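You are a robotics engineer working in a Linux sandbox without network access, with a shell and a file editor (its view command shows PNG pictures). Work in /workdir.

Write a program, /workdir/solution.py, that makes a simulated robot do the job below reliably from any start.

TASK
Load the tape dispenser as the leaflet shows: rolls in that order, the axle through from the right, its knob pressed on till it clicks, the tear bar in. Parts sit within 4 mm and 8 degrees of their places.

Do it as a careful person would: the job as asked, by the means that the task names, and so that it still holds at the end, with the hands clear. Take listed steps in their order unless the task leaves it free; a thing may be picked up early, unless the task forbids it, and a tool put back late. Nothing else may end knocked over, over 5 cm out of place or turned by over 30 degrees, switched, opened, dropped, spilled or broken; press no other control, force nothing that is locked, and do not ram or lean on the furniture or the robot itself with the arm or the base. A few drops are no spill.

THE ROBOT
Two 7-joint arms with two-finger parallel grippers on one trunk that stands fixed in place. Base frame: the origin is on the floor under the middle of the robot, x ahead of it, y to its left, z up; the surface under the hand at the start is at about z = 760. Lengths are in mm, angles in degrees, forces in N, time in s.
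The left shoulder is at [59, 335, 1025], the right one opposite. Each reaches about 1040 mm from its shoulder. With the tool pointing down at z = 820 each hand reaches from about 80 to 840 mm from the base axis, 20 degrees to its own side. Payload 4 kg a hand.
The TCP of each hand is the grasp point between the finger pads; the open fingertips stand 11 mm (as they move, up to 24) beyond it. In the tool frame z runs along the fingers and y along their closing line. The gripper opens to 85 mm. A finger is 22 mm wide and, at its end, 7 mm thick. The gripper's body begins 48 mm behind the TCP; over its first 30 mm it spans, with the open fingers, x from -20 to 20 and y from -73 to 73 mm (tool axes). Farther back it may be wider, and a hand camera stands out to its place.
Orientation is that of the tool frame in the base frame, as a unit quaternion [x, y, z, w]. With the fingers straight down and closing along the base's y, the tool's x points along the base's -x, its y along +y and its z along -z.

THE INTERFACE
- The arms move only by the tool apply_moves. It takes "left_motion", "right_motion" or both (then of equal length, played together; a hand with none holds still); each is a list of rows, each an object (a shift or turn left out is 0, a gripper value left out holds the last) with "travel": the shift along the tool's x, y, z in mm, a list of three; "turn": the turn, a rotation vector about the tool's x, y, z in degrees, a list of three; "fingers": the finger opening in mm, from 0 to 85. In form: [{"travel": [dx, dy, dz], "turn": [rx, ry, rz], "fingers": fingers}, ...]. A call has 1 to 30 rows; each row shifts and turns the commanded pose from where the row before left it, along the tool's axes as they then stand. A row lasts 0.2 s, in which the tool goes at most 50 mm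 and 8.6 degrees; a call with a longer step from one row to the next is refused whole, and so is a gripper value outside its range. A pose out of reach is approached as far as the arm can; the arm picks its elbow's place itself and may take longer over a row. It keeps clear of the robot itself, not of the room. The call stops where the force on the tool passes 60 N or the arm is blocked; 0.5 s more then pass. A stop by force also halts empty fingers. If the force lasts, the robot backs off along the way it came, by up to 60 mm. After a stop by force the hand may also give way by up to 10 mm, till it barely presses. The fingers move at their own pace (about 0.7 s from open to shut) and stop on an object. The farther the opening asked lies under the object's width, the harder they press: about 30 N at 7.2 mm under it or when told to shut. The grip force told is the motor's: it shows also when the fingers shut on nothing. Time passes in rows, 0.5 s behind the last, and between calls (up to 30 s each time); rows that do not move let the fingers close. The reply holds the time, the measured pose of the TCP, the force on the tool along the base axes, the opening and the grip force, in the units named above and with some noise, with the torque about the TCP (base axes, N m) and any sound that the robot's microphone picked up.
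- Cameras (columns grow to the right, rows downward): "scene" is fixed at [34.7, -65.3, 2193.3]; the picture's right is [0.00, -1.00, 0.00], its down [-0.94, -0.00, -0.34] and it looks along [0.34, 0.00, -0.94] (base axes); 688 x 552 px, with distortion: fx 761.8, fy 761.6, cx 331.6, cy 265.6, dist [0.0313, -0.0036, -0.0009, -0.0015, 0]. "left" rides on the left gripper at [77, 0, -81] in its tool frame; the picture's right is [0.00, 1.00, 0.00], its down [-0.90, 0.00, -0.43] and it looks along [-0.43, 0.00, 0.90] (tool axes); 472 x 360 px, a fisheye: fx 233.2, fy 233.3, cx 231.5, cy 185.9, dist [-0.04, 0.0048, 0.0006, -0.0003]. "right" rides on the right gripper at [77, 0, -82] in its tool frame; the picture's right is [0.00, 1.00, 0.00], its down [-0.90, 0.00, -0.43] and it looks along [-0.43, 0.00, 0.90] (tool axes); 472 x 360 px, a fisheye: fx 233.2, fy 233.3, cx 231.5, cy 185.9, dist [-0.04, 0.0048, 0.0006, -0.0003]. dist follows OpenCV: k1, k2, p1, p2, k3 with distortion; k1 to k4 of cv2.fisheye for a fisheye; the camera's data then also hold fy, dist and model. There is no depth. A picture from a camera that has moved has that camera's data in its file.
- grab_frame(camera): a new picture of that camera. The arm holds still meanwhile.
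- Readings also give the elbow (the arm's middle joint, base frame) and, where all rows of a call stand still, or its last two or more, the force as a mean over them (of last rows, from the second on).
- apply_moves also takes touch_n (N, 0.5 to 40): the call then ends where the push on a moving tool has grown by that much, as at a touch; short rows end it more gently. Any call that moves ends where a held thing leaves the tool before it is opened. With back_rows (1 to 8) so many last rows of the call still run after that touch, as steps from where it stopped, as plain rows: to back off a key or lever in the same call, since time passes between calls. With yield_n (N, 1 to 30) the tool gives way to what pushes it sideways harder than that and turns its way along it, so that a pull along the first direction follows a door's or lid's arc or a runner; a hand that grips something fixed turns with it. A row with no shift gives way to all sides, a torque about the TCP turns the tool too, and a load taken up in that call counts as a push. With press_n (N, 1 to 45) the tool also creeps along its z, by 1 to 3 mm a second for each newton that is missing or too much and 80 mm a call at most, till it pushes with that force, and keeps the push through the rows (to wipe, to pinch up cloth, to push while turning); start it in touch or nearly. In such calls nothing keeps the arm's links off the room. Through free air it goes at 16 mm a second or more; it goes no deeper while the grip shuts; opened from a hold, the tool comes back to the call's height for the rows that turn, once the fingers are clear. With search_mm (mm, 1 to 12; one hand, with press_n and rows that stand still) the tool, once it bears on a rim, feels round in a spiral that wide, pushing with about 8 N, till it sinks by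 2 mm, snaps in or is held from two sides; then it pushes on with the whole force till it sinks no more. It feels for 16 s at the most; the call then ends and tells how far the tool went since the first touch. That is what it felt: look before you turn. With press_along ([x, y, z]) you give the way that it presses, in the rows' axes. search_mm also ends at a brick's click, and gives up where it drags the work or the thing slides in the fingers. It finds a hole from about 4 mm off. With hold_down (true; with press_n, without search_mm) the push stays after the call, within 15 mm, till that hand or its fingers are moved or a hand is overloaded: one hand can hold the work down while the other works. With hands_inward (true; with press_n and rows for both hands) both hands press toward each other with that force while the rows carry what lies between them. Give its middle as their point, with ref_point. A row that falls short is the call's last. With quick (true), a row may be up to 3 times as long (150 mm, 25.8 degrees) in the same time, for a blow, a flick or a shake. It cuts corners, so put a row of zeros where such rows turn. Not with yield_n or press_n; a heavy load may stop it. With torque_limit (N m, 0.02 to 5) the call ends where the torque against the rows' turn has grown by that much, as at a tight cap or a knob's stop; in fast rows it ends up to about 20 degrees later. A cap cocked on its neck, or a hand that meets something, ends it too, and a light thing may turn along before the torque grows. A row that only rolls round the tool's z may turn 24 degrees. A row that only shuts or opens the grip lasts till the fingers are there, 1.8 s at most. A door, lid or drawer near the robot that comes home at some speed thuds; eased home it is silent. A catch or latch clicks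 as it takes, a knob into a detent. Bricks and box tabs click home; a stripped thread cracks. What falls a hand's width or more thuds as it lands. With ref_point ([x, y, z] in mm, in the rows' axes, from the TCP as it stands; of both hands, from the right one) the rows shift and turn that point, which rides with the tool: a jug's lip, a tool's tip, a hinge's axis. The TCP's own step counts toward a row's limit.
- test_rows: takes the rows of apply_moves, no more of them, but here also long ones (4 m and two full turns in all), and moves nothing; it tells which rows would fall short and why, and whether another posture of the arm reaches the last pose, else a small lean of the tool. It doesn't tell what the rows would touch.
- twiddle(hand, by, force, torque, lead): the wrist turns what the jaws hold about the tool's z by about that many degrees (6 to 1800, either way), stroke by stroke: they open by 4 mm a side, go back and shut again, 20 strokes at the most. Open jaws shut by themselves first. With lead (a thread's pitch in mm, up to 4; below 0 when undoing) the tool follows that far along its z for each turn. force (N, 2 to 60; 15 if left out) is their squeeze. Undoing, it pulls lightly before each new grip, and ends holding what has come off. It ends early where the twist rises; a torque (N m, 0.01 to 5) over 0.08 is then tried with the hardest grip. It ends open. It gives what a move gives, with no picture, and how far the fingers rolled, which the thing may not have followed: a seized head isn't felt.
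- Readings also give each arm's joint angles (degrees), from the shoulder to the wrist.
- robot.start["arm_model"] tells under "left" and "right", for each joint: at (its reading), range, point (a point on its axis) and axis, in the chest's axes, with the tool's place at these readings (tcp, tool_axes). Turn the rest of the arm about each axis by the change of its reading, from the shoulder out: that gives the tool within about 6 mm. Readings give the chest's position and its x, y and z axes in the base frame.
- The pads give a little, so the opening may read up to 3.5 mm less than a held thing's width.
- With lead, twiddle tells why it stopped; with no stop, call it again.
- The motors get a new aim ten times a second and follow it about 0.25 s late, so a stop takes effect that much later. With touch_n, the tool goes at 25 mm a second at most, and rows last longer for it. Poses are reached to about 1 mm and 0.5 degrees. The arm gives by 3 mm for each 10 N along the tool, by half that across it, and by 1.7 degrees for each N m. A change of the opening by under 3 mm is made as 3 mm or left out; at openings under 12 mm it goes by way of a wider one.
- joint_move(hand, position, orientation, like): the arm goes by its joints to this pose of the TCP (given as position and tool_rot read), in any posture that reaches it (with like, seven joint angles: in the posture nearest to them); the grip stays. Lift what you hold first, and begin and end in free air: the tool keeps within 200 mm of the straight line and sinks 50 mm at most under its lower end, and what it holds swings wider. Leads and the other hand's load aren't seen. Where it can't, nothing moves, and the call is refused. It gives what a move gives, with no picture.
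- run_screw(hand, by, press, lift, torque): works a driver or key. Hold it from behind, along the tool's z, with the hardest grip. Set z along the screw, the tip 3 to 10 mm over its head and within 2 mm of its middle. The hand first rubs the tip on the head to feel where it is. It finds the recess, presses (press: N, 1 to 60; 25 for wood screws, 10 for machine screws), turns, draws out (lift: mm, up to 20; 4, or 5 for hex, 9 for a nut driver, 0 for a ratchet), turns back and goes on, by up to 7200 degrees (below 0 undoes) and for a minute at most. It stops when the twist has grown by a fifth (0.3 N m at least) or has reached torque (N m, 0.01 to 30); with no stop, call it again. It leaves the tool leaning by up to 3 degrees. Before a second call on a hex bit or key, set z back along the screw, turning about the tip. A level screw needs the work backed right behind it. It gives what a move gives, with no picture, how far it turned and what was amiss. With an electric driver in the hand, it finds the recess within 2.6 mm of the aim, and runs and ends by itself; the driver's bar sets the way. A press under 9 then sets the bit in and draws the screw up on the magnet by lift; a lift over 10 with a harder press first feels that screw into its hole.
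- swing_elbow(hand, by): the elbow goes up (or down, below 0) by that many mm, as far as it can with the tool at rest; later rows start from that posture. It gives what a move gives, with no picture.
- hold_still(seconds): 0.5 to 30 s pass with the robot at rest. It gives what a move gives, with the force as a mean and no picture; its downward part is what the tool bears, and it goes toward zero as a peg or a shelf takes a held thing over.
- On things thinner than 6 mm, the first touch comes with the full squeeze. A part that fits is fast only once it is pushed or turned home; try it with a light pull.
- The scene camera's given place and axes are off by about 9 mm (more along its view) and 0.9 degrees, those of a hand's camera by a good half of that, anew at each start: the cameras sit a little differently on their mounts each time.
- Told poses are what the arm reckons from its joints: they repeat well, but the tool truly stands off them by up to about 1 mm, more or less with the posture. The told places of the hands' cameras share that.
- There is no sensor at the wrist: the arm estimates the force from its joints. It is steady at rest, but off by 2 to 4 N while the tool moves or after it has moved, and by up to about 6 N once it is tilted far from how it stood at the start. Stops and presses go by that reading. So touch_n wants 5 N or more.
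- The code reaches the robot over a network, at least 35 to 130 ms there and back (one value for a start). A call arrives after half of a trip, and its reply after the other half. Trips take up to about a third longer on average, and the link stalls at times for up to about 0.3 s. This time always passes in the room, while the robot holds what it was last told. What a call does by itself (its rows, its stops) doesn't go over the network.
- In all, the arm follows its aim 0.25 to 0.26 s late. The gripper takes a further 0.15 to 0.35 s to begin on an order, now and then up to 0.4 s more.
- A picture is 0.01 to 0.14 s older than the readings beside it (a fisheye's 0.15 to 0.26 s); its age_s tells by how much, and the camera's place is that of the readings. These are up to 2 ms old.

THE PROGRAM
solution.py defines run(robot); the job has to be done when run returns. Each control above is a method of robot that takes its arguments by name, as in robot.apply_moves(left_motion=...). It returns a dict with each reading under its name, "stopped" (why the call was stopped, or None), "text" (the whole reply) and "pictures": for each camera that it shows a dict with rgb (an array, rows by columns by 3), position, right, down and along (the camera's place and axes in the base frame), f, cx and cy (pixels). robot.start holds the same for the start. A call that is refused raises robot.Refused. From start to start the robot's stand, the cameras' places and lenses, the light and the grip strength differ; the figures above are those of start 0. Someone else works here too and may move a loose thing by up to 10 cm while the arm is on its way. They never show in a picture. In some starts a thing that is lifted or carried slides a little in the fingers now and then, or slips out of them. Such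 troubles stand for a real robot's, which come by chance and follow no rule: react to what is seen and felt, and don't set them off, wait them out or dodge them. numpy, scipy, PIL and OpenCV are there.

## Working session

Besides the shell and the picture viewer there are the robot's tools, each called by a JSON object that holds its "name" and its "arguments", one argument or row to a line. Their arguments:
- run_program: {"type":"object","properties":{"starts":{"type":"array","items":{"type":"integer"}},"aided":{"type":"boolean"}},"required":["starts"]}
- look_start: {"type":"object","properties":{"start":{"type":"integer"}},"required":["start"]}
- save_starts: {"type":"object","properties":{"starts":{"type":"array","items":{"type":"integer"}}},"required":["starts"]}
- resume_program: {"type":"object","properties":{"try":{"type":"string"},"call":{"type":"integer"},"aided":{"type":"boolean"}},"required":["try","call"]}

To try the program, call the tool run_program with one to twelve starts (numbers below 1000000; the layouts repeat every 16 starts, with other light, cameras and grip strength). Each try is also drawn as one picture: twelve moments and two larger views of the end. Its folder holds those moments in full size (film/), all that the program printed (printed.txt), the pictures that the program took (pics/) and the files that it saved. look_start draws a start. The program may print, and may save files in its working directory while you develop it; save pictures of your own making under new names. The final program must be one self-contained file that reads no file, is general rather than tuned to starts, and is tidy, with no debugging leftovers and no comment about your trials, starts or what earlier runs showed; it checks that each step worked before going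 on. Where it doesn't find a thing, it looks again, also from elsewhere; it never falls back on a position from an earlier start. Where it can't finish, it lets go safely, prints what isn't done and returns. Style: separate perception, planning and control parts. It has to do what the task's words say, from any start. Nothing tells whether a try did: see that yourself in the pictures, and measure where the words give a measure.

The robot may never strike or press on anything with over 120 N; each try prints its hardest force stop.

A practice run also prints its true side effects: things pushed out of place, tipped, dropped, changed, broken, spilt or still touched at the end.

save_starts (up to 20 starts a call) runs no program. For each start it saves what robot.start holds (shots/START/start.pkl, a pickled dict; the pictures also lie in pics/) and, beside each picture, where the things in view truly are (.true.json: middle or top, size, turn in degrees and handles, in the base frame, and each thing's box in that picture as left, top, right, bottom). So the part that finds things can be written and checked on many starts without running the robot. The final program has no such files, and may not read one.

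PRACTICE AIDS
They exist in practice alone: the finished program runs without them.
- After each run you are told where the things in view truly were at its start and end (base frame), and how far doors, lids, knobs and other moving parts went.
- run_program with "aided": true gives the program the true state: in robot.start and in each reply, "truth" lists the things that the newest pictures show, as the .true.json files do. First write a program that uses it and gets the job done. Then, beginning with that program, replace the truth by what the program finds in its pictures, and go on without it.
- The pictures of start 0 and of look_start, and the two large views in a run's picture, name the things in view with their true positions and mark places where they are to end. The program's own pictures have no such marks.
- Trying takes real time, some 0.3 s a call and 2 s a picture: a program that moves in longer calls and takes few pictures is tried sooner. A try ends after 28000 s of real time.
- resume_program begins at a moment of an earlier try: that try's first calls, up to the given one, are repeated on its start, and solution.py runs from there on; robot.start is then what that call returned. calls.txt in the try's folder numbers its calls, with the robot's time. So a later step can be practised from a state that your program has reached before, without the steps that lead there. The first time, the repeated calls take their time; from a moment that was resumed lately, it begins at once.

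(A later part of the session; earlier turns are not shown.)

```bash
cd /workdir && cat src/d_finding.py
```

```text
# ----------------------------------------------------------------------------------------------
# Perception: finding the parts and reading the leaflet
# ----------------------------------------------------------------------------------------------

ROLL_FOOTPRINT = (ROLL_DIAMETER - 4, ROLL_WIDTH + 6)
NOT_FOUND = (0.0, None)


def grid(xs, ys, z=0.0):
    xs, ys = np.meshgrid(xs, ys, indexing='ij')
    return np.stack([xs, ys, np.full(xs.shape, z)], axis=-1)


def blobs(shots, levels, masks, plane, extent, size, yaws, count):
    """Poses in a plane at which a rectangle of that size stands out in the level images, best first."""
    pitch = float(np.clip(min(size) / 8, 2, 6))
    inner = np.maximum(np.round(np.divide(size, 2 * pitch) - 0.5).astype(int), 0)
    margin, found = 3, []
    for yaw in yaws:
        frame = plane @ turn(yaw * Z)
        half = np.abs(turn(yaw * Z)[:2, :2].T) @ extent + np.divide(size, 2) + (margin + 1) * pitch
        points = grid(*(np.arange(-h, h, pitch) for h in half))
        total = weight = 0
        for shot, level, mask in zip(shots, levels, masks):
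            pixels = shot.project(carry(frame, points))
            seen = sample(mask, pixels)
            total, weight = total + seen * sample(level, pixels), weight + seen
        seen = np.minimum(weight, 1)
        level = total / (weight + 1e-6) * seen

        def mean(reach, offset=(0, 0)):
            window = (2 * int(reach[1]) + 1, 2 * int(reach[0]) + 1)
            share, value = (np.roll(cv2.blur(image, window), offset, (0, 1)) for image in (seen, level))
            return value / (share + 1e-3), share

        inside, visible = mean(inner)
        steps = []
        for reach, offset in (((1, inner[1]), (inner[0] + margin, 0)), ((inner[0], 1), (0, inner[1] + margin))):
            for sign in (-1, 1):
                outside, share = mean(reach, np.multiply(offset, sign))
                steps.append((inside - outside) * np.minimum(2 * share, 1))
        score = (np.minimum(*steps[:2]) + np.mean(steps, axis=0)) * np.clip(2.5 * visible - 1, 0, 1)
        score[np.any(np.abs(carry(turn(yaw * Z), points)[..., :2]) > extent, axis=-1)] = 0
        peaks = np.argwhere((score > 0.15) & (score >= cv2.dilate(score, np.ones((7, 7)))))
        found += [(score[i, j], frame @ shift(*points[i, j])) for i, j in peaks]
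    poses = []
    for _, pose in sorted(found, key=first, reverse=True):
        if len(poses) < count and all(norm(pose[:3, 3] - other[:3, 3]) > 20 for other in poses):
            poses.append(pose)
    return poses


def chroma(colours):
    """Log colours without their brightness."""
    return colours - np.mean(colours, axis=-1, keepdims=True)


def tape_colour(colours):
    """The colour of patterned tape: that of its part least like white."""
    whiteness = colours.min(1) - 2 * norm(chroma(colours + BOARD_COLOUR), axis=1)
    return np.median(colours[whiteness <= np.percentile(whiteness, 40)], axis=0)


def tape_tint(colour):
    direction = colour - 0.75 * colour.mean()
    return tuple(4 * direction / (direction @ direction) ** 0.75)


def colour_gap(one, other):
    """How unlike two colours are; hue counts most, as print and shade change the rest."""
    def features(colours):
        hue = chroma(colours + BOARD_COLOUR)
        strength = norm(hue, axis=-1, keepdims=True)
        return np.concatenate([hue / np.hypot(strength, 0.25), 0.3 * strength, 0.25 * colours.max(-1)[..., None]], -1)
    return norm(features(one) - features(other), axis=-1)


def match(gaps):
    """The best column for each row, the widest gap among them, and by how much any other choice is worse."""
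    rows, columns = linear_sum_assignment(gaps)
    rivals = []
    for pair in zip(rows, columns):
        without = gaps.copy()
        without[pair] = 10
        rivals.append(without[linear_sum_assignment(without)].sum())
    return columns, gaps[rows, columns].max(), min(rivals) - gaps[rows, columns].sum()


def calibrate_on_pads(mount, shots):
    """Find a camera's mount roughly, from where it sees its own gripper's pads."""
    views, told, results = [(shot.gripper, shot) for shot in shots], mount.pose, []
    for depth in (0, -12, 12, -24, 24):
        mount.pose = told @ shift(z=depth)
        fit({mount: (10, 10, 8, 0, 0, 1)}, views)
        results.append((np.mean([support(*view) for view in views]), mount.pose))
    mount.pose = max(results, key=first)[1]


class Part(Thing):
    """A thing that can be searched for.

    From above it covers its footprint, whose middle lies at middle in its own frame. At rest its
    origin is at height above the board. An outline with less support than enough is not believed.
    Its home is where it was first seen to rest.
    """
    tumbles = False

    def __init__(self, name, shape, footprint, enough, height=0.0, middle=(0, 0, 0)):
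        super().__init__(name, shape)
        self.footprint, self.enough, self.height, self.middle = footprint, enough, height, np.array(middle, float)
        self.home = None

    @property
    def clearly(self):
        """So much support leaves no doubt."""
        return self.enough + 0.15

    def ends(self, pose):
        return carry(pose, self.middle + np.outer((-0.5, 0.5), self.footprint[1] * Y))

    def fit(self, shots, spread, others):
        fit({self: spread}, [(self, shot) for shot in shots], others)

    def support(self, shot, others):
        return support(self, shot, others)

    def attitudes(self, pose):
        """Poses from which to fit the part if it has come to lie about there."""
        return [pose, pose @ shift(*self.middle) @ turn(180 * Z) @ shift(*-self.middle)]

    def leeway(self, size):
        """The spread for a lost part that may be so far off."""
        return size, size, 0, 0, 0, size / 2


class Stand(Part):
    """Its slots look alike, so a wide fit has to be tried a slot to either side as well."""

    def fit(self, shots, spread, others):
        super().fit(shots, spread, others)
        if spread[1] > SLOT_PITCH / 3:
            fits = []
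            for self.pose in [self.pose @ shift(y=slots * SLOT_PITCH) for slots in (0, -1, 1)]:
                super().fit(shots, np.minimum(spread, 4), others)
                fits.append((sum(self.support(shot, others) for shot in shots), self.pose))
            self.pose = max(fits, key=first)[1]


class Axle(Part):
    """It may lie in its cradle, on the board or on the table."""
    tumbles = True

    def attitudes(self, pose):
        return [shift(z=rise) @ way for way in super().attitudes(pose) for rise in (0, -BOARD_THICKNESS)]

    def leeway(self, size):
        return size, 1.5 * size, size / 2, size / 4, 0, size / 2


class Round(Part):
    """A short round part, which may fall any way up. Its colour is relative to the board's."""
    tumbles = True

    def __init__(self, name, shape, footprint, enough, diameter, colour):
        super().__init__(name, shape, footprint, enough, diameter / 2)
        self.colour = colour

    def attitudes(self, pose):
        angles = [(0, 90), *itertools.product(range(0, 180, 30), [0]), *itertools.product(range(0, 360, 60), [55])]
        return [pose] + [upright(pose[:3, 3], yaw) @ turn(pitch * X) for yaw, pitch in angles]

    def leeway(self, size):
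        return size, size, size, 2 * size, 0, 2 * size


class Bar(Part):
    """The tear bar. While it stands only its top shows, as its sides mirror their surroundings.

    From afar the ends of that are then told by where its long edges stop.
    """

    @property
    def tumbles(self):
        return self.local is not None and abs(self.local[2, 0]) > 0.35

    @property
    def shape(self):
        return self.whole if self.tumbles else self.top

    @shape.setter
    def shape(self, whole):
        self.whole, self.top = whole, bar_top(BAR_LENGTH)

    def edges(self, shot, others):
        """For points on the lines of its top's edges: how far along they are, and how well they are confirmed."""
        outline = Outline(Thing('line', bar_top(2 * BAR_LENGTH), self.pose), shot, others)
        return carry(inverse(self.pose), outline.points)[:, 1], outline.confirmed()

    def fit(self, shots, spread, others):
        if not (self.tumbles or self.carrier):
            super().fit(shots, (spread[0], 0, *spread[2:]), others)
            along, confirmed = np.hstack([self.edges(shot, others) for shot in shots])
            offsets = np.arange(-4 * spread[1], 4 * spread[1], 0.5)
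            scores = (np.abs(along - offsets[:, None]) < BAR_LENGTH / 2) @ (confirmed - 0.4) - 0.01 * np.abs(offsets)
            self.pose, spread = self.pose @ shift(y=offsets[scores.argmax()]), np.minimum(spread, 4)
        super().fit(shots, spread, others)

    def support(self, shot, others):
        if self.tumbles:
            return super().support(shot, others)
        along, confirmed = self.edges(shot, others)
        inside, beyond = np.abs(along) < BAR_LENGTH / 2, np.abs(np.abs(along) - BAR_LENGTH / 2 - 15) < 12
        return confirmed[inside].sum() / max(inside.sum(), 50) - confirmed[beyond].sum() / max(2 * beyond.sum(), 1)

    def attitudes(self, pose):
        return [pose]

    def leeway(self, size):
        return (size / 2, size, size, 0.4 * size, 2 * size, size / 4) if self.tumbles else super().leeway(size)


LYING_BAR = Part('tear bar', bar_shape(), (BAR_HEIGHT, BAR_LENGTH), 0.5, BAR_THICKNESS / 2)


def new_roll(colour):
    return Round('roll', roll_shape(tape_tint(colour), tape_tint(-colour)), ROLL_FOOTPRINT, 0.45, ROLL_DIAMETER, colour)


class Scene:
    """What is known of the board and the parts."""

    def __init__(self):
        self.board = Part('board', [plate(BOARD_SIZE, 0, PALE_WOOD)], BOARD_SIZE, 0.3)
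        self.stand = Stand('stand', stand_shape(), (85, 2 * STAND_END), 0.4, middle=(0, 0, 20))
        self.axle = Axle('axle', axle_shape(), (19, HEAD_LENGTH + SHAFT_LENGTH), 0.45, CRADLE_HEIGHT,
                         middle=(0, SHAFT_LENGTH / 2, 0))
        self.knob = Round('knob', knob_shape(), (KNOB_DIAMETER, KNOB_LENGTH + 4), 0.52, KNOB_DIAMETER, KNOB_COLOUR)
        self.bar = Bar('tear bar', bar_shape(), (6, BAR_LENGTH), 0.5, BAR_HEIGHT / 2, middle=(0, 0, BAR_HEIGHT / 2))
        self.table, self.leaflet = Thing('table', table_shape()), Thing('leaflet', leaflet_shape())
        self.rack = Thing('rack', rack_shape())
        self.table.put(np.eye(4), self.board)
        self.rolls = []

    def parts(self, *but):
        """The parts whose poses are known."""
        every = [self.stand, self.axle, self.knob, self.bar, *self.rolls]
        return [part for part in every if part.pose is not None and part not in but]

    def obstacles(self, part):
        """What the fingers have to keep clear of when they take a part."""
        self.rack.pose = self.bar.home
        return [thing for thing in (*self.parts(part), self.table, self.leaflet, self.rack) if thing.pose is not None]

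    def board_colour(self, shot):
        """The board's log colour in a shot; other colours are taken relative to it."""
        across, along = np.divide(BOARD_SIZE, 2) - 8
        points = carry(self.board.pose, grid(np.arange(-across, across, 8), np.arange(-along, along, 8)))
        colours = shot.colours(points, self.parts())
        if len(colours) < 10:
            colours = shot.log.reshape(-1, 3)
        return np.median(colours[colours.sum(1) >= np.median(colours.sum(1))], axis=0)

    def colour_at(self, pose, shot):
        """The colour of the tape of a roll at that pose; None if it is hidden."""
        angles, ys = np.meshgrid(np.radians(np.arange(0, 360, 6)), np.linspace(-5, 5, 5))
        radial = np.stack([np.cos(angles), 0 * ys, np.sin(angles)], axis=-1).reshape(-1, 3)
        axial = np.where(ys.reshape(-1, 1) > 0, Y, -Y)
        points = carry(pose, np.vstack([radial * ROLL_DIAMETER / 2 + ys.reshape(-1, 1) * Y,
                                        radial * (ROLL_DIAMETER / 2 - 3) + axial * ROLL_WIDTH / 2]))
        outward = np.vstack([radial, axial]) @ pose[:3, :3].T
        lit = (np.sum(unit(shot.camera[:3, 3] - points) * outward, axis=1) > 0.25) & (outward[:, 2] > 0.6)
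        colours = shot.colours(points[lit]) if lit.any() else []
        return tape_colour(colours - self.board_colour(shot)) if len(colours) > 10 else None

    def looks_like(self, part, shot):
        """Whether a loose axle is of even wood all along, and a roll that is not held has its own colour."""
        if part is self.axle and not part.carrier:
            colours = shot.colours(carry(part.pose, grid((-5, 5), np.arange(-6, SHAFT_LENGTH, 4))))
            gaps = colour_gap(colours - self.board_colour(shot), AXLE_COLOUR)
            return len(gaps) > 10 and np.percentile(gaps, 75) < 0.25
        if part not in self.rolls or part.carrier not in (None, self.stand):
            return True
        colour = self.colour_at(part.pose, shot)
        if colour is None:
            return False
        gaps = {roll: colour_gap(colour, roll.colour) for roll in self.rolls}
        return gaps[part] < min(0.28, min(gaps.values()) + 0.05)

    def knob_is_reversed(self, shot):
        """Whether the shot shows the bore in the end that was taken to be closed, or none in the open one."""
        facing = unit(shot.camera[:3, 3] - self.knob.place) @ self.knob.pose[:3, 1]
        face = self.knob.pose @ shift(y=np.sign(facing) * KNOB_LENGTH / 2)
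        circle = np.array([carry(turn(angle * Y), X) for angle in range(0, 360, 20)])
        middle, rim = (shot.colours(carry(face, radius * circle)) for radius in (2, 9))
        if abs(facing) < 0.2 or min(len(middle), len(rim)) < 9:
            return False
        return (np.median(middle, axis=0).mean() < np.median(rim, axis=0).mean() - 0.2) == (facing > 0)

    def at_home(self, part):
        """Whether a part rests much as it did at first."""
        miss = carry(inverse(part.home), part.place)
        return (not part.carrier and norm(miss) < 30 and abs(miss[2]) < 5
                and abs(part.pose[:3, 1] @ part.home[:3, 1]) > 0.95)

    def beside_board(self, points):
        return np.any(2 * np.abs(carry(inverse(self.board.pose), points)[..., :2]) > BOARD_SIZE)

    def clearance(self, part, pose):
        """How high a part at that pose is above the board, or above the table if it is beside the board."""
        points = carry(pose, part.shape[0].points)
        return points[:, 2].min() - self.board.place[2] + BOARD_THICKNESS * self.beside_board(points)

    def backdrop(self, part, shot):
        """The colour that a part is seen against, relative to the board's."""
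        over_stand = np.all(2 * np.abs(carry(inverse(self.stand.pose), part.place)[:2]) < self.stand.footprint)
        if over_stand and part.carrier in (None, self.stand):
            return STAND_ON_BOARD
        if part.carrier is None and self.beside_board(part.place):
            around = shot.colours(part.place + grid(*[np.linspace(-50, 50, 12)] * 2))
            if len(around):
                return np.median(around, axis=0) - self.board_colour(shot)
        return 0

    def has_room(self, part):
        """Whether a loose part is neither sunk into the board nor in another part's place."""
        return (part.carrier is not None or not part.tumbles or self.clearance(part, part.pose) > -6
                and all(norm(part.place - other.place) > 14 for other in self.parts(part)))

    def best_fit(self, part, shots, poses, spread, pool=np.mean):
        """Fit a part from each of the poses; gives the best support, pooled over the shots, and its pose.

        spread is a twist, or a size for the part's leeway.
        """
        before, best, others = part.local, NOT_FOUND, self.parts(part)
        for part.pose in poses:
            if part in self.rolls:
                part.shape[0].tint = tape_tint(part.colour - self.backdrop(part, shots[0]))
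            part.fit(shots, part.leeway(spread) if np.isscalar(spread) else spread, others)
            quality = pool([part.support(shot, others) for shot in shots])
            if quality > best[0] and self.has_room(part) and self.looks_like(part, shots[0]):
                best = quality, part.pose
        part.local = before
        return best

    def track(self, part, shots, spread, poses=None, pool=np.mean):
        """Fit a part near where it was, or near the poses; if that fails, its pose stays as it was."""
        quality, pose = self.best_fit(part, shots, [part.pose] if poses is None else poses, spread, pool)
        if quality >= part.enough:
            part.pose = pose
        return quality >= part.enough

    def follow(self, part, shot, spreads):
        """The same with the first of the spreads that does about as well as any."""
        quality, pose = NOT_FOUND
        for spread in spreads:
            if quality < 0.7:
                better, elsewhere = self.best_fit(part, [shot], [part.pose], spread)
                if better > quality + 0.06:
                    quality, pose = better, elsewhere
        if quality >= part.enough:
            part.pose = pose
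        return quality >= part.enough

    def absent(self, shot):
        """The loose parts that the shot should show where they were, but does not."""
        return [part for part in self.parts(self.stand)
                if not part.carrier and shot.overlooks(part.ends(part.pose), 0.75)
                and self.best_fit(part, [shot], [part.pose], 3)[0] < 0.7 * part.enough]

    def spots_by_shape(self, part, shots, yaws, margin, steepness=0.6):
        """Poses on the board, or up to margin beside it, at which the shots show a part's footprint whole."""
        tint = np.float32(part.shape[0].tint)
        levels = [np.clip((shot.log - self.board_colour(shot)) @ tint, -1, 3) for shot in shots]
        masks = [shot.uncovered(other for other in self.parts(part) if other.carrier is not part) for shot in shots]
        middles = blobs(shots, levels, masks, self.board.pose @ shift(z=part.height + part.middle[2]),
                        np.divide(BOARD_SIZE, 2) + margin, part.footprint, yaws, 7)
        poses = [middle @ shift(*-part.middle) for middle in middles]
        return [pose for pose in poses if any(shot.overlooks(part.ends(pose), steepness) for shot in shots)]

    def spots_by_colour(self, part, shot):
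        """The same for patches of a part's colour on or around the board; large ones near the board come first."""
        half, plane = np.divide(BOARD_SIZE, 2), self.board.pose @ shift(z=part.height)
        points = grid(*(np.arange(-reach, reach, 2) for reach in half + 200))
        pixels = shot.project(carry(plane, points))
        alike = colour_gap(sample(shot.log, pixels) - self.board_colour(shot), part.colour) < 0.22
        alike = np.uint8(alike & (sample(shot.uncovered(), pixels) > 0.5))
        stats = cv2.connectedComponentsWithStats(cv2.morphologyEx(alike, cv2.MORPH_CLOSE, np.ones((3, 3))))[2][1:]
        found = []
        for left, top, width, height, area in stats:
            middle = points[top + height // 2, left + width // 2]
            place = carry(plane, middle[None])
            printed = self.leaflet.shape[0].depth(carry(inverse(self.leaflet.pose), place)) > 15
            if 30 < area < 1500 and not printed and shot.overlooks(place, 0.6):
                found.append((area / (1 + np.maximum(np.abs(middle[:2]) - half, 0).max() / 40), shift(*place[0])))
        return [spot for _, spot in sorted(found, key=first, reverse=True)[:6]]

    def grounded(self, part, pose, shot):
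        """A pose moved along the line of sight till the part lies on the board or the table."""
        ray = pose[:3, 3] - shot.camera[:3, 3]
        return shift(*-ray / ray[2] * self.clearance(part, pose)) @ pose

    def seek(self, part, shots, yaws, steepness=0.6):
        """Search the shots for a part that rests on the board, turned by one of the yaws, like best_fit."""
        width, length = part.footprint
        return self.best_fit(part, shots, self.spots_by_shape(part, shots, yaws, width / 2 - 17, steepness),
                             (10, 8 + length / 15, 0, 0, 0, 2 + 300 / length), max)

    def seek_lost(self, part, shot):
        """The same for a part that may be turned anyhow or, if it tumbles, lie beside the board or on something."""
        yaws = range(0, 180, 4)
        if isinstance(part, Round):
            spots = self.spots_by_colour(part, shot)
        else:
            spots = self.spots_by_shape(part, [shot], yaws, 20 + 130 * part.tumbles)
        if part is self.bar:
            spots += [spot @ turn(90 * Y) for spot in self.spots_by_shape(LYING_BAR, [shot], yaws, -14)]
        poses = [pose for spot in spots for pose in part.attitudes(spot)]
        grounded = [self.grounded(part, pose, shot) for pose in poses if part.tumbles]
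        return self.fit_lost(part, [shot], grounded, poses)

    def fit_lost(self, part, shots, likely, rough):
        """Like best_fit: closely from the likely poses, and with wide leeway from the rough ones."""
        return max(self.best_fit(part, shots, likely, 6), self.best_fit(part, shots, rough, 12), key=first)

    def find_board(self, shots):
        levels = [shot.log @ np.float32(PALE_WOOD) for shot in shots]
        poses = blobs(shots, levels, [shot.uncovered() for shot in shots], shift(600, 0, SURFACE + BOARD_THICKNESS),
                      (300, 400), BOARD_SIZE, range(-15, 16, 3), 3)
        return self.track(self.board, shots, (15, 25, 0, 0, 0, 3), poses, max)

    def calibrate(self, mount, shots):
        """Refine a camera's mount and the stand's pose together; true if the shots bear them out."""
        views = [(self.stand, shot) for shot in shots]
        for spread in ((10, 10, 8, 0, 0, 5), (3, 10, 0, 0, 0, 1), (1, 1, 0, 0, 0, 1)):
            self.stand.fit(shots, spread, ())
            fit({mount: (3, 3, 3, 1, 1, 1), self.stand: (5, 5, 5, 0, 0, 3)},
                views + [(shot.gripper, shot) for shot in shots], search=False)
        return min(support(*view) for view in views[-2:]) >= self.stand.enough

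    def level(self, height):
        """Set the height of the board's top."""
        for thing in (self.board, self.stand):
            thing.pose = upright((*thing.place[:2], height), heading(thing.pose))

    def possible_rolls(self, shot):
        """What may be rolls, of whatever colour, on the board right under the camera; each with its support.

        A faint outline will do if, unlike a shadow, it has a vivid colour.
        """
        board = self.board_colour(shot)
        level = 4 * norm(chroma(shot.log - board), axis=2) + 2 * np.maximum((board - shot.log).min(2) - 0.4, 0)
        plane, inner = self.board.pose @ shift(z=ROLL_DIAMETER / 2), np.divide(BOARD_SIZE, 2) - 15
        for spot in blobs([shot], [np.minimum(level, 2)], [shot.uncovered(self.parts())], plane, inner,
                          ROLL_FOOTPRINT, [0], 14):
            if abs(unit(shot.camera[:3, 3] - spot[:3, 3]) @ plane[:3, 1]) < 0.4:
                quality, roll = self.roll_near(spot, shot)
                if (roll and np.all(np.abs(carry(inverse(plane), roll.place)[:2]) < inner)
                        and (quality > 0.7 or norm(chroma(roll.colour)) > 0.22)):
                    yield quality, roll

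    def roll_near(self, pose, shot):
        """Fit a roll of the colour that is seen there; gives its support and the roll."""
        for spread in ((8, 10, 0, 0, 0, 12), (3, 3, 0, 0, 0, 5)):
            colour = self.colour_at(pose, shot)
            if colour is None:
                return NOT_FOUND
            roll = new_roll(colour)
            quality, pose = self.best_fit(roll, [shot], [pose], spread)
            if quality < 0.28:
                return NOT_FOUND
        roll.put(pose)
        return quality, roll

    def find_parts(self, shots):
        """Find the loose parts in shots from along the board; the rolls last, as any colour may be theirs."""
        self.rolls.clear()
        for part in (self.bar, self.axle, self.knob):
            quality, pose = max((self.seek(part, [shot], range(-12, 13, 4)) for shot in shots), key=first)
            part.put(pose if quality >= part.enough else None)
        for _, roll in sorted((find for shot in shots for find in self.possible_rolls(shot)), key=first, reverse=True):
            if all(overlap(roll, part) < -8 for part in self.parts()):
                self.rolls.append(roll)
        for part in self.parts(self.stand):
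            part.home = part.pose

    def read_leaflet(self, shot):
        """The rolls, from left to right, as the leaflet's picture from above shows them; None if in doubt."""
        footprint = np.multiply(self.stand.footprint, PRINT_SCALE)
        panel = Part('panel', [plate(footprint, 0, PRINT)], footprint, 0.6)
        slope = self.board.pose @ shift(BOARD_SIZE[0] / 2 + LEAFLET_GAP, 0, -BOARD_THICKNESS)
        slope = slope @ turn(-LEAFLET_SLOPE * Y)
        poses = blobs([shot], [shot.log @ np.float32(PRINT)], [shot.uncovered()], slope @ shift(x=130), (130, 600),
                      footprint, [0], 4)
        if not self.track(panel, [shot], (8, 8, 12, 0, 4, 3), poses):
            return None
        self.leaflet.pose = slope @ shift(y=carry(inverse(slope), panel.place)[1])
        margins = grid(footprint[0] / 2 * np.array([-1.3, -1.2, 1.2, 1.3]), np.arange(-50, 50, 2))
        spots = [PRINT_SCALE * grid(HOLE_X + np.arange(-17, 18, 2), y + np.arange(-4, 5)) for y in SLOT_YS]
        paper, *patches = (shot.colours(carry(panel.pose, points)) for points in (margins, *spots))
        if min(map(len, (paper, *patches))) < 50:
            return None
        colours = [tape_colour(patch - np.median(paper, axis=0) + PAPER_ON_BOARD) for patch in patches]
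        chosen, worst, margin = match(np.array([[colour_gap(colour, roll.colour) for roll in self.rolls]
                                                for colour in colours]))
        return [self.rolls[index] for index in chosen] if worst < 0.4 and margin > 0.06 else None
```

```bash
cd /workdir && cat src/e_planning.py src/f_control.py
```

```text
# ----------------------------------------------------------------------------------------------
# Planning: seats, grips and tool poses
# ----------------------------------------------------------------------------------------------

SIDES = {'left': 1, 'right': -1}
DOWN = turn(180 * Y)
WRIST_TO_TCP, EASY_REACH, FULL_REACH = 309.5, 700.0, 720.0
PARKING_AHEAD, PARKING_ASIDE, PARKING_ROOM = 340.0, 480.0, 320.0
CLEAR_HEIGHT = SURFACE + 130
SIGHT = carry(turn(-15 * Y), Z)

ROLL_SEATS = [shift(HOLE_X, y, HOLE_Z + 0.5) for y in SLOT_YS]
AXLE_SEAT = shift(HOLE_X, -STAND_END - HEAD_LENGTH / 2, HOLE_Z)
HEAD_TO_KNOB = HEAD_LENGTH / 2 + SHAFT_LENGTH + KNOB_LENGTH / 2
KNOB_SEAT = shift(y=HEAD_TO_KNOB) @ AXLE_SEAT
BAR_SEAT = shift(GROOVE_X, 0, GROOVE_FLOOR + BAR_HEIGHT / 2)

# The fingers close along a part's x, or along its z if they come from its flank. The TCP stays depth
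# short of the part's origin, and offset along its y. The tool may spin about the part's y, by another
# angle at each end of the way, and lean about its x. The steep leans serve for a part that has fallen
# over, and call for a new grip. Widths: of the part, and the openings to come with, to hold and to let go.
Grip = namedtuple('Grip', 'hands yaws depth offset spin lean steep width opening squeeze release flank', defaults=[0])
ROLL_GRIP = Grip(('left', 'right'), (90, 270), 16, 0, 24, 15, (30, 45, 60, 75, 90, 105), ROLL_DIAMETER, 60, 38, 54)
AXLE_GRIP = Grip(('right',), (270,), 14, -2, 30, 0, (), HEAD_DIAMETER, 48, 0, 44)
KNOB_GRIP = Grip(('left',), (270,), 18, 2, 40, 0, (25, 45), KNOB_DIAMETER, 44, 0, 44)
BAR_GRIP = Grip(('left', 'right'), (270, 90), 24, 0, 0, 20, (), BAR_THICKNESS, 24, 0, 16)
HEAD_GRIP = AXLE_GRIP._replace(offset=-3.5)
STOP_GRIP = KNOB_GRIP._replace(depth=14, opening=36)

# Where there is no room beside a part, it is taken by its ends, and put back to be gripped anew.
# A tear bar that lies flat is taken by its edges, and handed over.
ROLL_END_GRIP = Grip((), (180, 0), 18, 0, 24, 0, (), ROLL_WIDTH, 29, 8, 25)
KNOB_END_GRIP = Grip((), (180,), 18, 0, 40, 0, (), KNOB_LENGTH, 36, 0, 32)
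BAR_EDGE_GRIP = Grip((), (270, 90), 22.3, 0, 0, 0, (), BAR_HEIGHT, 33, 0, 36, flank=90)
GRIPS = {'roll': (ROLL_GRIP, ROLL_END_GRIP), 'axle': (AXLE_GRIP,),
         'knob': (KNOB_GRIP, KNOB_END_GRIP, KNOB_END_GRIP._replace(yaws=(0,))),
         'tear bar': (BAR_GRIP, *(BAR_EDGE_GRIP._replace(offset=offset) for offset in (-55, 55, -78, 78)))}
Grasp = namedtuple('Grasp', 'hand grip hold approach')
DETOUR, MAX_TILT = 100.0, 50.0
CAMERA_HOUSING = box((55, 100), (-22, 22), (-110, -65), None)


def shoulder(hand):
    return np.array([59.0, 335.0 * SIDES[hand], 1025.0])


def bearing(hand, tool):
    x, y, _ = tool[:3, 3] - shoulder(hand)
    return np.degrees(np.arctan2(y, x))


def parking_place(side):
    return np.array([PARKING_AHEAD, PARKING_ASIDE * side, SURFACE + 240])


def overreach(hand, tool):
    """How far the wrist would be beyond easy reach, there or a little higher, or too near the parked hand."""
    wrist = carry(tool, -WRIST_TO_TCP * Z) - shoulder(hand)
    room = norm((tool[:3, 3] - parking_place(-SIDES[hand]))[:2])
    return max(norm(wrist) - EASY_REACH, norm(wrist + 70 * Z) - EASY_REACH, PARKING_ROOM - room, 0)


def coordinates(hand, tool):
    """A tool pose as position, tilt from straight down, and a yaw within the wrist's range."""
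    axis = np.cross(tool[:3, 2], Z)
    tilt = unit(axis) * np.degrees(np.arctan2(norm(axis), -tool[2, 2]))
    yaw = heading(turn(-tilt) @ tool @ DOWN)
    return np.r_[tool[:3, 3], tilt, bearing(hand, tool) + (yaw - bearing(hand, tool)) % 360]


def tool_pose(values):
    return shift(*values[:3]) @ turn(values[3:6]) @ turn(values[6] * Z) @ DOWN


def straight_way(hand, start, end, step):
    """Tool poses from start to end, each at most a row apart; a long turn begins with quick rolls."""
    start, end = coordinates(hand, start), coordinates(hand, end)
    rows = max(norm(end[:3] - start[:3]) / step, norm(end[3:6] - start[3:6]) / 6, 1)
    way = []
    while abs(end[6] - start[6]) > 5 * rows + 22:
        start[6] += 22 * np.sign(end[6] - start[6])
        way.append(tool_pose(start))
    rows = int(np.ceil(max(rows, (norm(end[3:6] - start[3:6]) + abs(end[6] - start[6])) / 8.2)))
    return way + [tool_pose(start + (end - start) * k / rows) for k in range(1, rows + 1)]


def raised(hand, tool, height):
    """A tool pose lifted to at least that height, and drawn toward the shoulder as far as reach needs."""
    tool = shift(z=max(height - tool[2, 3], 0)) @ tool
    wrist = carry(tool, -WRIST_TO_TCP * Z) - shoulder(hand)
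    excess = norm(wrist[:2]) - np.sqrt(max(FULL_REACH ** 2 - wrist[2] ** 2, 0))
    return shift(*-max(excess, 0) * unit(wrist[:2])) @ tool


def mid_posture(hand, tool):
    """Joint angles, far from their limits, that bring the tool about there."""
    towards, side = bearing(hand, tool), SIDES[hand]
    return [-side * towards, 40, 0, 70, 0, 70, side * (180 + towards - coordinates(hand, tool)[6])]


def parking_pose(hand, yaw):
    return tool_pose(np.r_[parking_place(SIDES[hand]), 0, 0, 0, yaw])


def view_pose(hand, mount, target, distance, yaw, tilt=0):
    """A tool pose that shows the target from so far, tipped ahead by tilt and outward as reach needs."""
    outward = unit(np.cross(target - shoulder(hand), Z))
    poses = [shift(*target) @ turn(more * outward) @ turn(-tilt * Y) @ turn(yaw * Z) @ DOWN
             @ shift(*(-distance * SIGHT - mount.place)) for more in range(0, 55, 3)]
    return min(poses, key=lambda pose: overreach(hand, pose))


def hold_pose(grip, lean):
    """The pose of a part in the tool frame when it is gripped."""
    tool = turn(lean * X) @ turn(grip.yaws[0] * Z) @ DOWN @ shift(z=-grip.depth)
    return inverse(shift(y=grip.offset) @ turn(grip.flank * Y) @ tool)


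def spin_for(hand, grip, pose, hold):
    """The least spin that lets a hand hold a part at a pose; and its cost, which grows fast beyond reach."""
    outward = -1 if pose[:3, 0] @ (pose[:3, 3] - shoulder(hand)) > 0 else 1
    cost, spin = min((spin + 2 * overreach(hand, pose @ turn(outward * spin * Y) @ inverse(hold)), spin)
                     for spin in range(0, grip.spin + 1, 2))
    return turn(outward * spin * Y), cost


def tool_for(hand, grip, pose, hold):
    """The tool pose that has a part at a pose."""
    return pose @ spin_for(hand, grip, pose, hold)[0] @ inverse(hold)


def tilt_of(tool):
    return np.degrees(np.arccos(np.clip(-tool[2, 2], -1, 1)))


def route(hand, grip, hold, home, seats):
    """How a part that is held so gets to its seats: the cost, and 'carry', 'hand over' or 'put back'."""
    lean = np.degrees(np.arcsin(min(abs(hold[2, 1]), 1)))
    if lean > MAX_TILT + 5 or grip.flank:
        return DETOUR + 0.2 * abs(grip.offset), 'hand over'
    routes = [(DETOUR + lean + spin_for(hand, grip, home, hold)[1], 'put back')]
    if hand in grip.hands and lean < grip.lean + 18:
        routes.append((0.5 * lean + max(spin_for(hand, grip, seat, hold)[1] for seat in seats), 'carry'))
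    return min(routes)


def effort(hand, tool, liked_yaw):
    """The cost of a tool pose: for tilt, reach and the wrist's turn."""
    yaw = coordinates(hand, tool)[6]
    near_stop = abs(yaw - bearing(hand, tool) - 180) > 160
    return tilt_of(tool) + 2 * overreach(hand, tool) + 0.03 * abs(yaw - liked_yaw) + 2 * DETOUR * near_stop


def grasps(part, grip, seats):
    """Ways to take a part with a grip, each with its cost. hold is the part's pose in the tool frame, and
    approach the tool's in the part's frame; they differ by a turn that leaves the part as it is."""
    symmetries = [turn((yaw - grip.yaws[0]) * Z) @ turn(spin * Y)
                  for yaw in grip.yaws for spin in range(0, 360, 4 if grip.spin else 180)]
    leans = [*range(-grip.lean, grip.lean + 1, 5), *grip.steep, *np.negative(grip.steep)]
    for hand, lean in itertools.product(SIDES, leans):
        hold = hold_pose(grip, lean)
        onward = route(hand, grip, hold, part.home, seats)[0]
        for approach in symmetries @ inverse(hold):
            tool = part.pose @ approach
            if tilt_of(tool) < MAX_TILT and overreach(hand, tool) < 35:
                yield onward + effort(hand, tool, grip.yaws[0]), Grasp(hand, grip, hold, approach)


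def choose_grasp(part, seats, obstacles, favourite, failed):
    """The best grasp that leaves the gripper some room and is unlike those that have failed; or None."""
    grippers = {grip: Thing('gripper', gripper_shape(grip.opening) + [CAMERA_HOUSING]) for grip in GRIPS[part.name]}
    least, choice = (4 + len(failed)) * DETOUR, None
    for cost, grasp in sorted((way for grip in grippers for way in grasps(part, grip, seats)), key=first):
        cost += 12 * (grasp.hand != favourite)
        cost += sum(40 * (other.grip == grasp.grip) + 10 * (other.hand == grasp.hand)
                    + 30 * (abs(other.approach[:3, 1] @ grasp.approach[:3, 1]) > 0.9) for other in failed)
        if cost < least:
            gripper = grippers[grasp.grip]
            gripper.pose = part.pose @ grasp.approach
            depth = max(overlap(gripper, obstacle) for obstacle in obstacles)
            cost += 20 * max(depth + 2, 0)
            if depth < 3 + len(failed) and cost < least:
                least, choice = cost, grasp
    return choice


def meeting_pose(taker, grip, board):
    """Where a part changes hands: over the board, with each hand coming from its own side.

    The fingers of the two hands cross on a roll, and are side by side on the tear bar.
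    """
    side = SIDES[taker]
    yaw = 90 * (side + 1) if grip is ROLL_GRIP else -90
    return shift(board[0, 3], 0, SURFACE + 160) @ turn(-45 * side * X) @ turn(yaw * Z)


def offering_pose(giver, grip, meeting, hold):
    """The tool pose that has a part there, ready to be taken with the grip."""
    spins = (90, -90) if grip is ROLL_GRIP else (0, 180)
    tools = [meeting @ turn(flip * Z) @ turn(spin * Y) @ inverse(hold) for flip in (0, 180) for spin in spins]
    return min(tools, key=lambda tool: effort(giver, tool, 180))


# ----------------------------------------------------------------------------------------------
# Control: the arms
# ----------------------------------------------------------------------------------------------

class Setback(Exception):
    """A step has not worked."""


class Rig:
    """Both arms and the robot's latest readings."""

    def __init__(self, robot):
        self.robot, self.readings = robot, robot.start
        self.arms = {hand: Arm(self, hand) for hand in SIDES}

    def call(self, control, **arguments):
        try:
            reply = getattr(self.robot, control)(**arguments)
        except self.robot.Refused as refusal:
            raise Setback(f'{control} was refused: {refusal}') from None
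        if 'left_position' in reply:
            self.readings = reply
        return reply

    def resume(self):
        """Plan on from where the tools are."""
        for arm in self.arms.values():
            arm.aim, arm.rows = arm.pose, []

    def move(self, **options):
        """Play the rows that the arms have queued; gives the reason if they were stopped."""
        busy = [arm for arm in self.arms.values() if arm.rows]
        count = max((len(arm.rows) for arm in busy), default=0)
        motions = {f'{arm.hand}_motion': arm.rows + [STILL] * (count - len(arm.rows)) for arm in busy}
        for arm in busy:
            arm.rows = []
        for start in range(0, count, 30):
            chunk = {name: rows[start:start + 30] for name, rows in motions.items()}
            stopped = self.call('apply_moves', **chunk, **options)['stopped']
            if stopped:
                self.resume()
                return stopped
        return None

    def go(self):
        """Play the queued rows, which should meet nothing."""
        stopped = self.move()
        if stopped:
            raise Setback(stopped)

    def squeeze(self, force, rows):
        """Press the hands toward each other; true if something snapped home."""
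        left, right = self.arms['left'], self.arms['right']
        middle = carry(inverse(right.pose), left.pose[:3, 3]) / 2
        reply = self.call('apply_moves', left_motion=[STILL] * rows, right_motion=[STILL] * rows,
                          press_n=force, hands_inward=True, ref_point=middle.tolist())
        self.resume()
        return 'snap' in str(reply.get('heard'))


STILL = {'travel': [0, 0, 0]}


class Arm:
    """One arm with its gripper and camera.

    aim is the tool pose that its queued rows lead to; it last shut its fingers with grip, at gripped_at.
    """

    def __init__(self, rig, hand):
        self.rig, self.hand = rig, hand
        self.aim, self.rows = self.pose, []
        self.grip = self.gripped_at = None
        self.mount = camera_mount(rig.readings['pictures'][hand], self.pose)

    def reading(self, name):
        return self.rig.readings[f'{self.hand}_{name}']

    @property
    def pose(self):
        return pose_of(self.reading('position'), Rotation.from_quat(self.reading('tool_rot')).as_matrix())

    def shot(self, reply):
        return Shot(reply['pictures'][self.hand], self.mount, self.pose, self.reading('width'))

    def look(self):
        return self.shot(self.rig.call('grab_frame', camera=self.hand))

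    def holds(self):
        return abs(self.reading('width') - self.grip.width) < 2.5

    def is_at(self, goal):
        miss = step_between(self.pose, goal)
        return norm(miss[:3]) < 4 and norm(miss[3:]) < 2

    def to(self, goal, step=48.0):
        """Queue a straight move."""
        for pose in straight_way(self.hand, self.aim, goal, step):
            row = step_between(self.aim, pose)
            row = np.r_[row[:3].round(1), row[3:].round(2)]
            self.rows.append({'travel': row[:3].tolist(), 'turn': row[3:].tolist()})
            self.aim = self.aim @ twist(row)
        return self

    def fingers(self, opening):
        """Queue a row that only moves the fingers."""
        self.rows.append({'fingers': opening})
        return self

    def go(self):
        self.rig.go()

    def land(self, goal):
        """Go straight to a goal in free air and rest there.

        The arm ignores the smallest changes of its aim, so the last row is made a sizeable one.
        """
        detour = shift(z=3) @ goal @ turn(1.5 * Z)
        self.to(detour).to(goal).rows.append(STILL)
        self.go()
        if self.is_at(goal):
            self.aim = self.pose
        return self.is_at(goal)

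    def travel(self, goal, opening=None):
        """Go to a goal over the top of everything; if the arm falls short, in another posture."""
        way = step_between(self.aim, goal)
        if norm(way[:2]) > 15 or norm(way[3:]) > 10:
            self.rise()
            if goal[2, 3] < CLEAR_HEIGHT - 1:
                self.to(raised(self.hand, goal, CLEAR_HEIGHT))
        if opening is not None and abs(self.reading('width') - opening) > 2:
            if not self.rows:
                self.to(shift(z=3) @ goal)
            self.rows[0]['fingers'] = opening
        if not self.land(goal):
            self.to(raised(self.hand, self.pose, CLEAR_HEIGHT + 90)).go()
            self.swing_to(raised(self.hand, goal, CLEAR_HEIGHT + 70))
            if not self.land(goal):
                raise Setback(f'the {self.hand} arm does not reach')

    def rise(self):
        """Queue a move straight up to the clear height."""
        if self.aim[2, 3] < CLEAR_HEIGHT - 1:
            self.to(raised(self.hand, self.aim, CLEAR_HEIGHT), 35)
        return self

    def swing_to(self, goal):
        """Go to a high goal by the joints, into a posture that leaves room both ways."""
        self.rig.call('joint_move', hand=self.hand, position=goal[:3, 3].tolist(),
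                      orientation=Rotation.from_matrix(goal[:3, :3]).as_quat().tolist(),
                      like=mid_posture(self.hand, goal))
        self.aim = self.pose

    def feel(self, goal, force):
        """Go straight to a goal, but stop at a touch; gives how far short of it the tool is."""
        self.to(goal, 5)
        self.rig.move(touch_n=force)
        return norm(self.pose[:3, 3] - goal[:3, 3])

    def search_down(self, force, width):
        """Feel round for an opening under what is held, and press it in."""
        self.rows = [STILL] * 2
        self.rig.move(press_n=force, search_mm=width, press_along=(-self.pose[2, :3]).tolist())
        self.rig.resume()

    def shut(self, grip):
        self.fingers(grip.squeeze).go()
        self.grip, self.gripped_at = grip, self.pose

    def let_go(self, opening, distance):
        """Open the fingers, draw them back and rest there."""
        self.fingers(opening).to(self.aim @ shift(z=-distance), 28).rows.append(STILL)
        self.go()

    def park(self):
        goal = parking_pose(self.hand, np.clip(coordinates(self.hand, self.aim)[6], 90, 270))
        if norm(goal[:3, 3] - self.aim[:3, 3]) > 5:
            self.rise().to(goal).go()
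```

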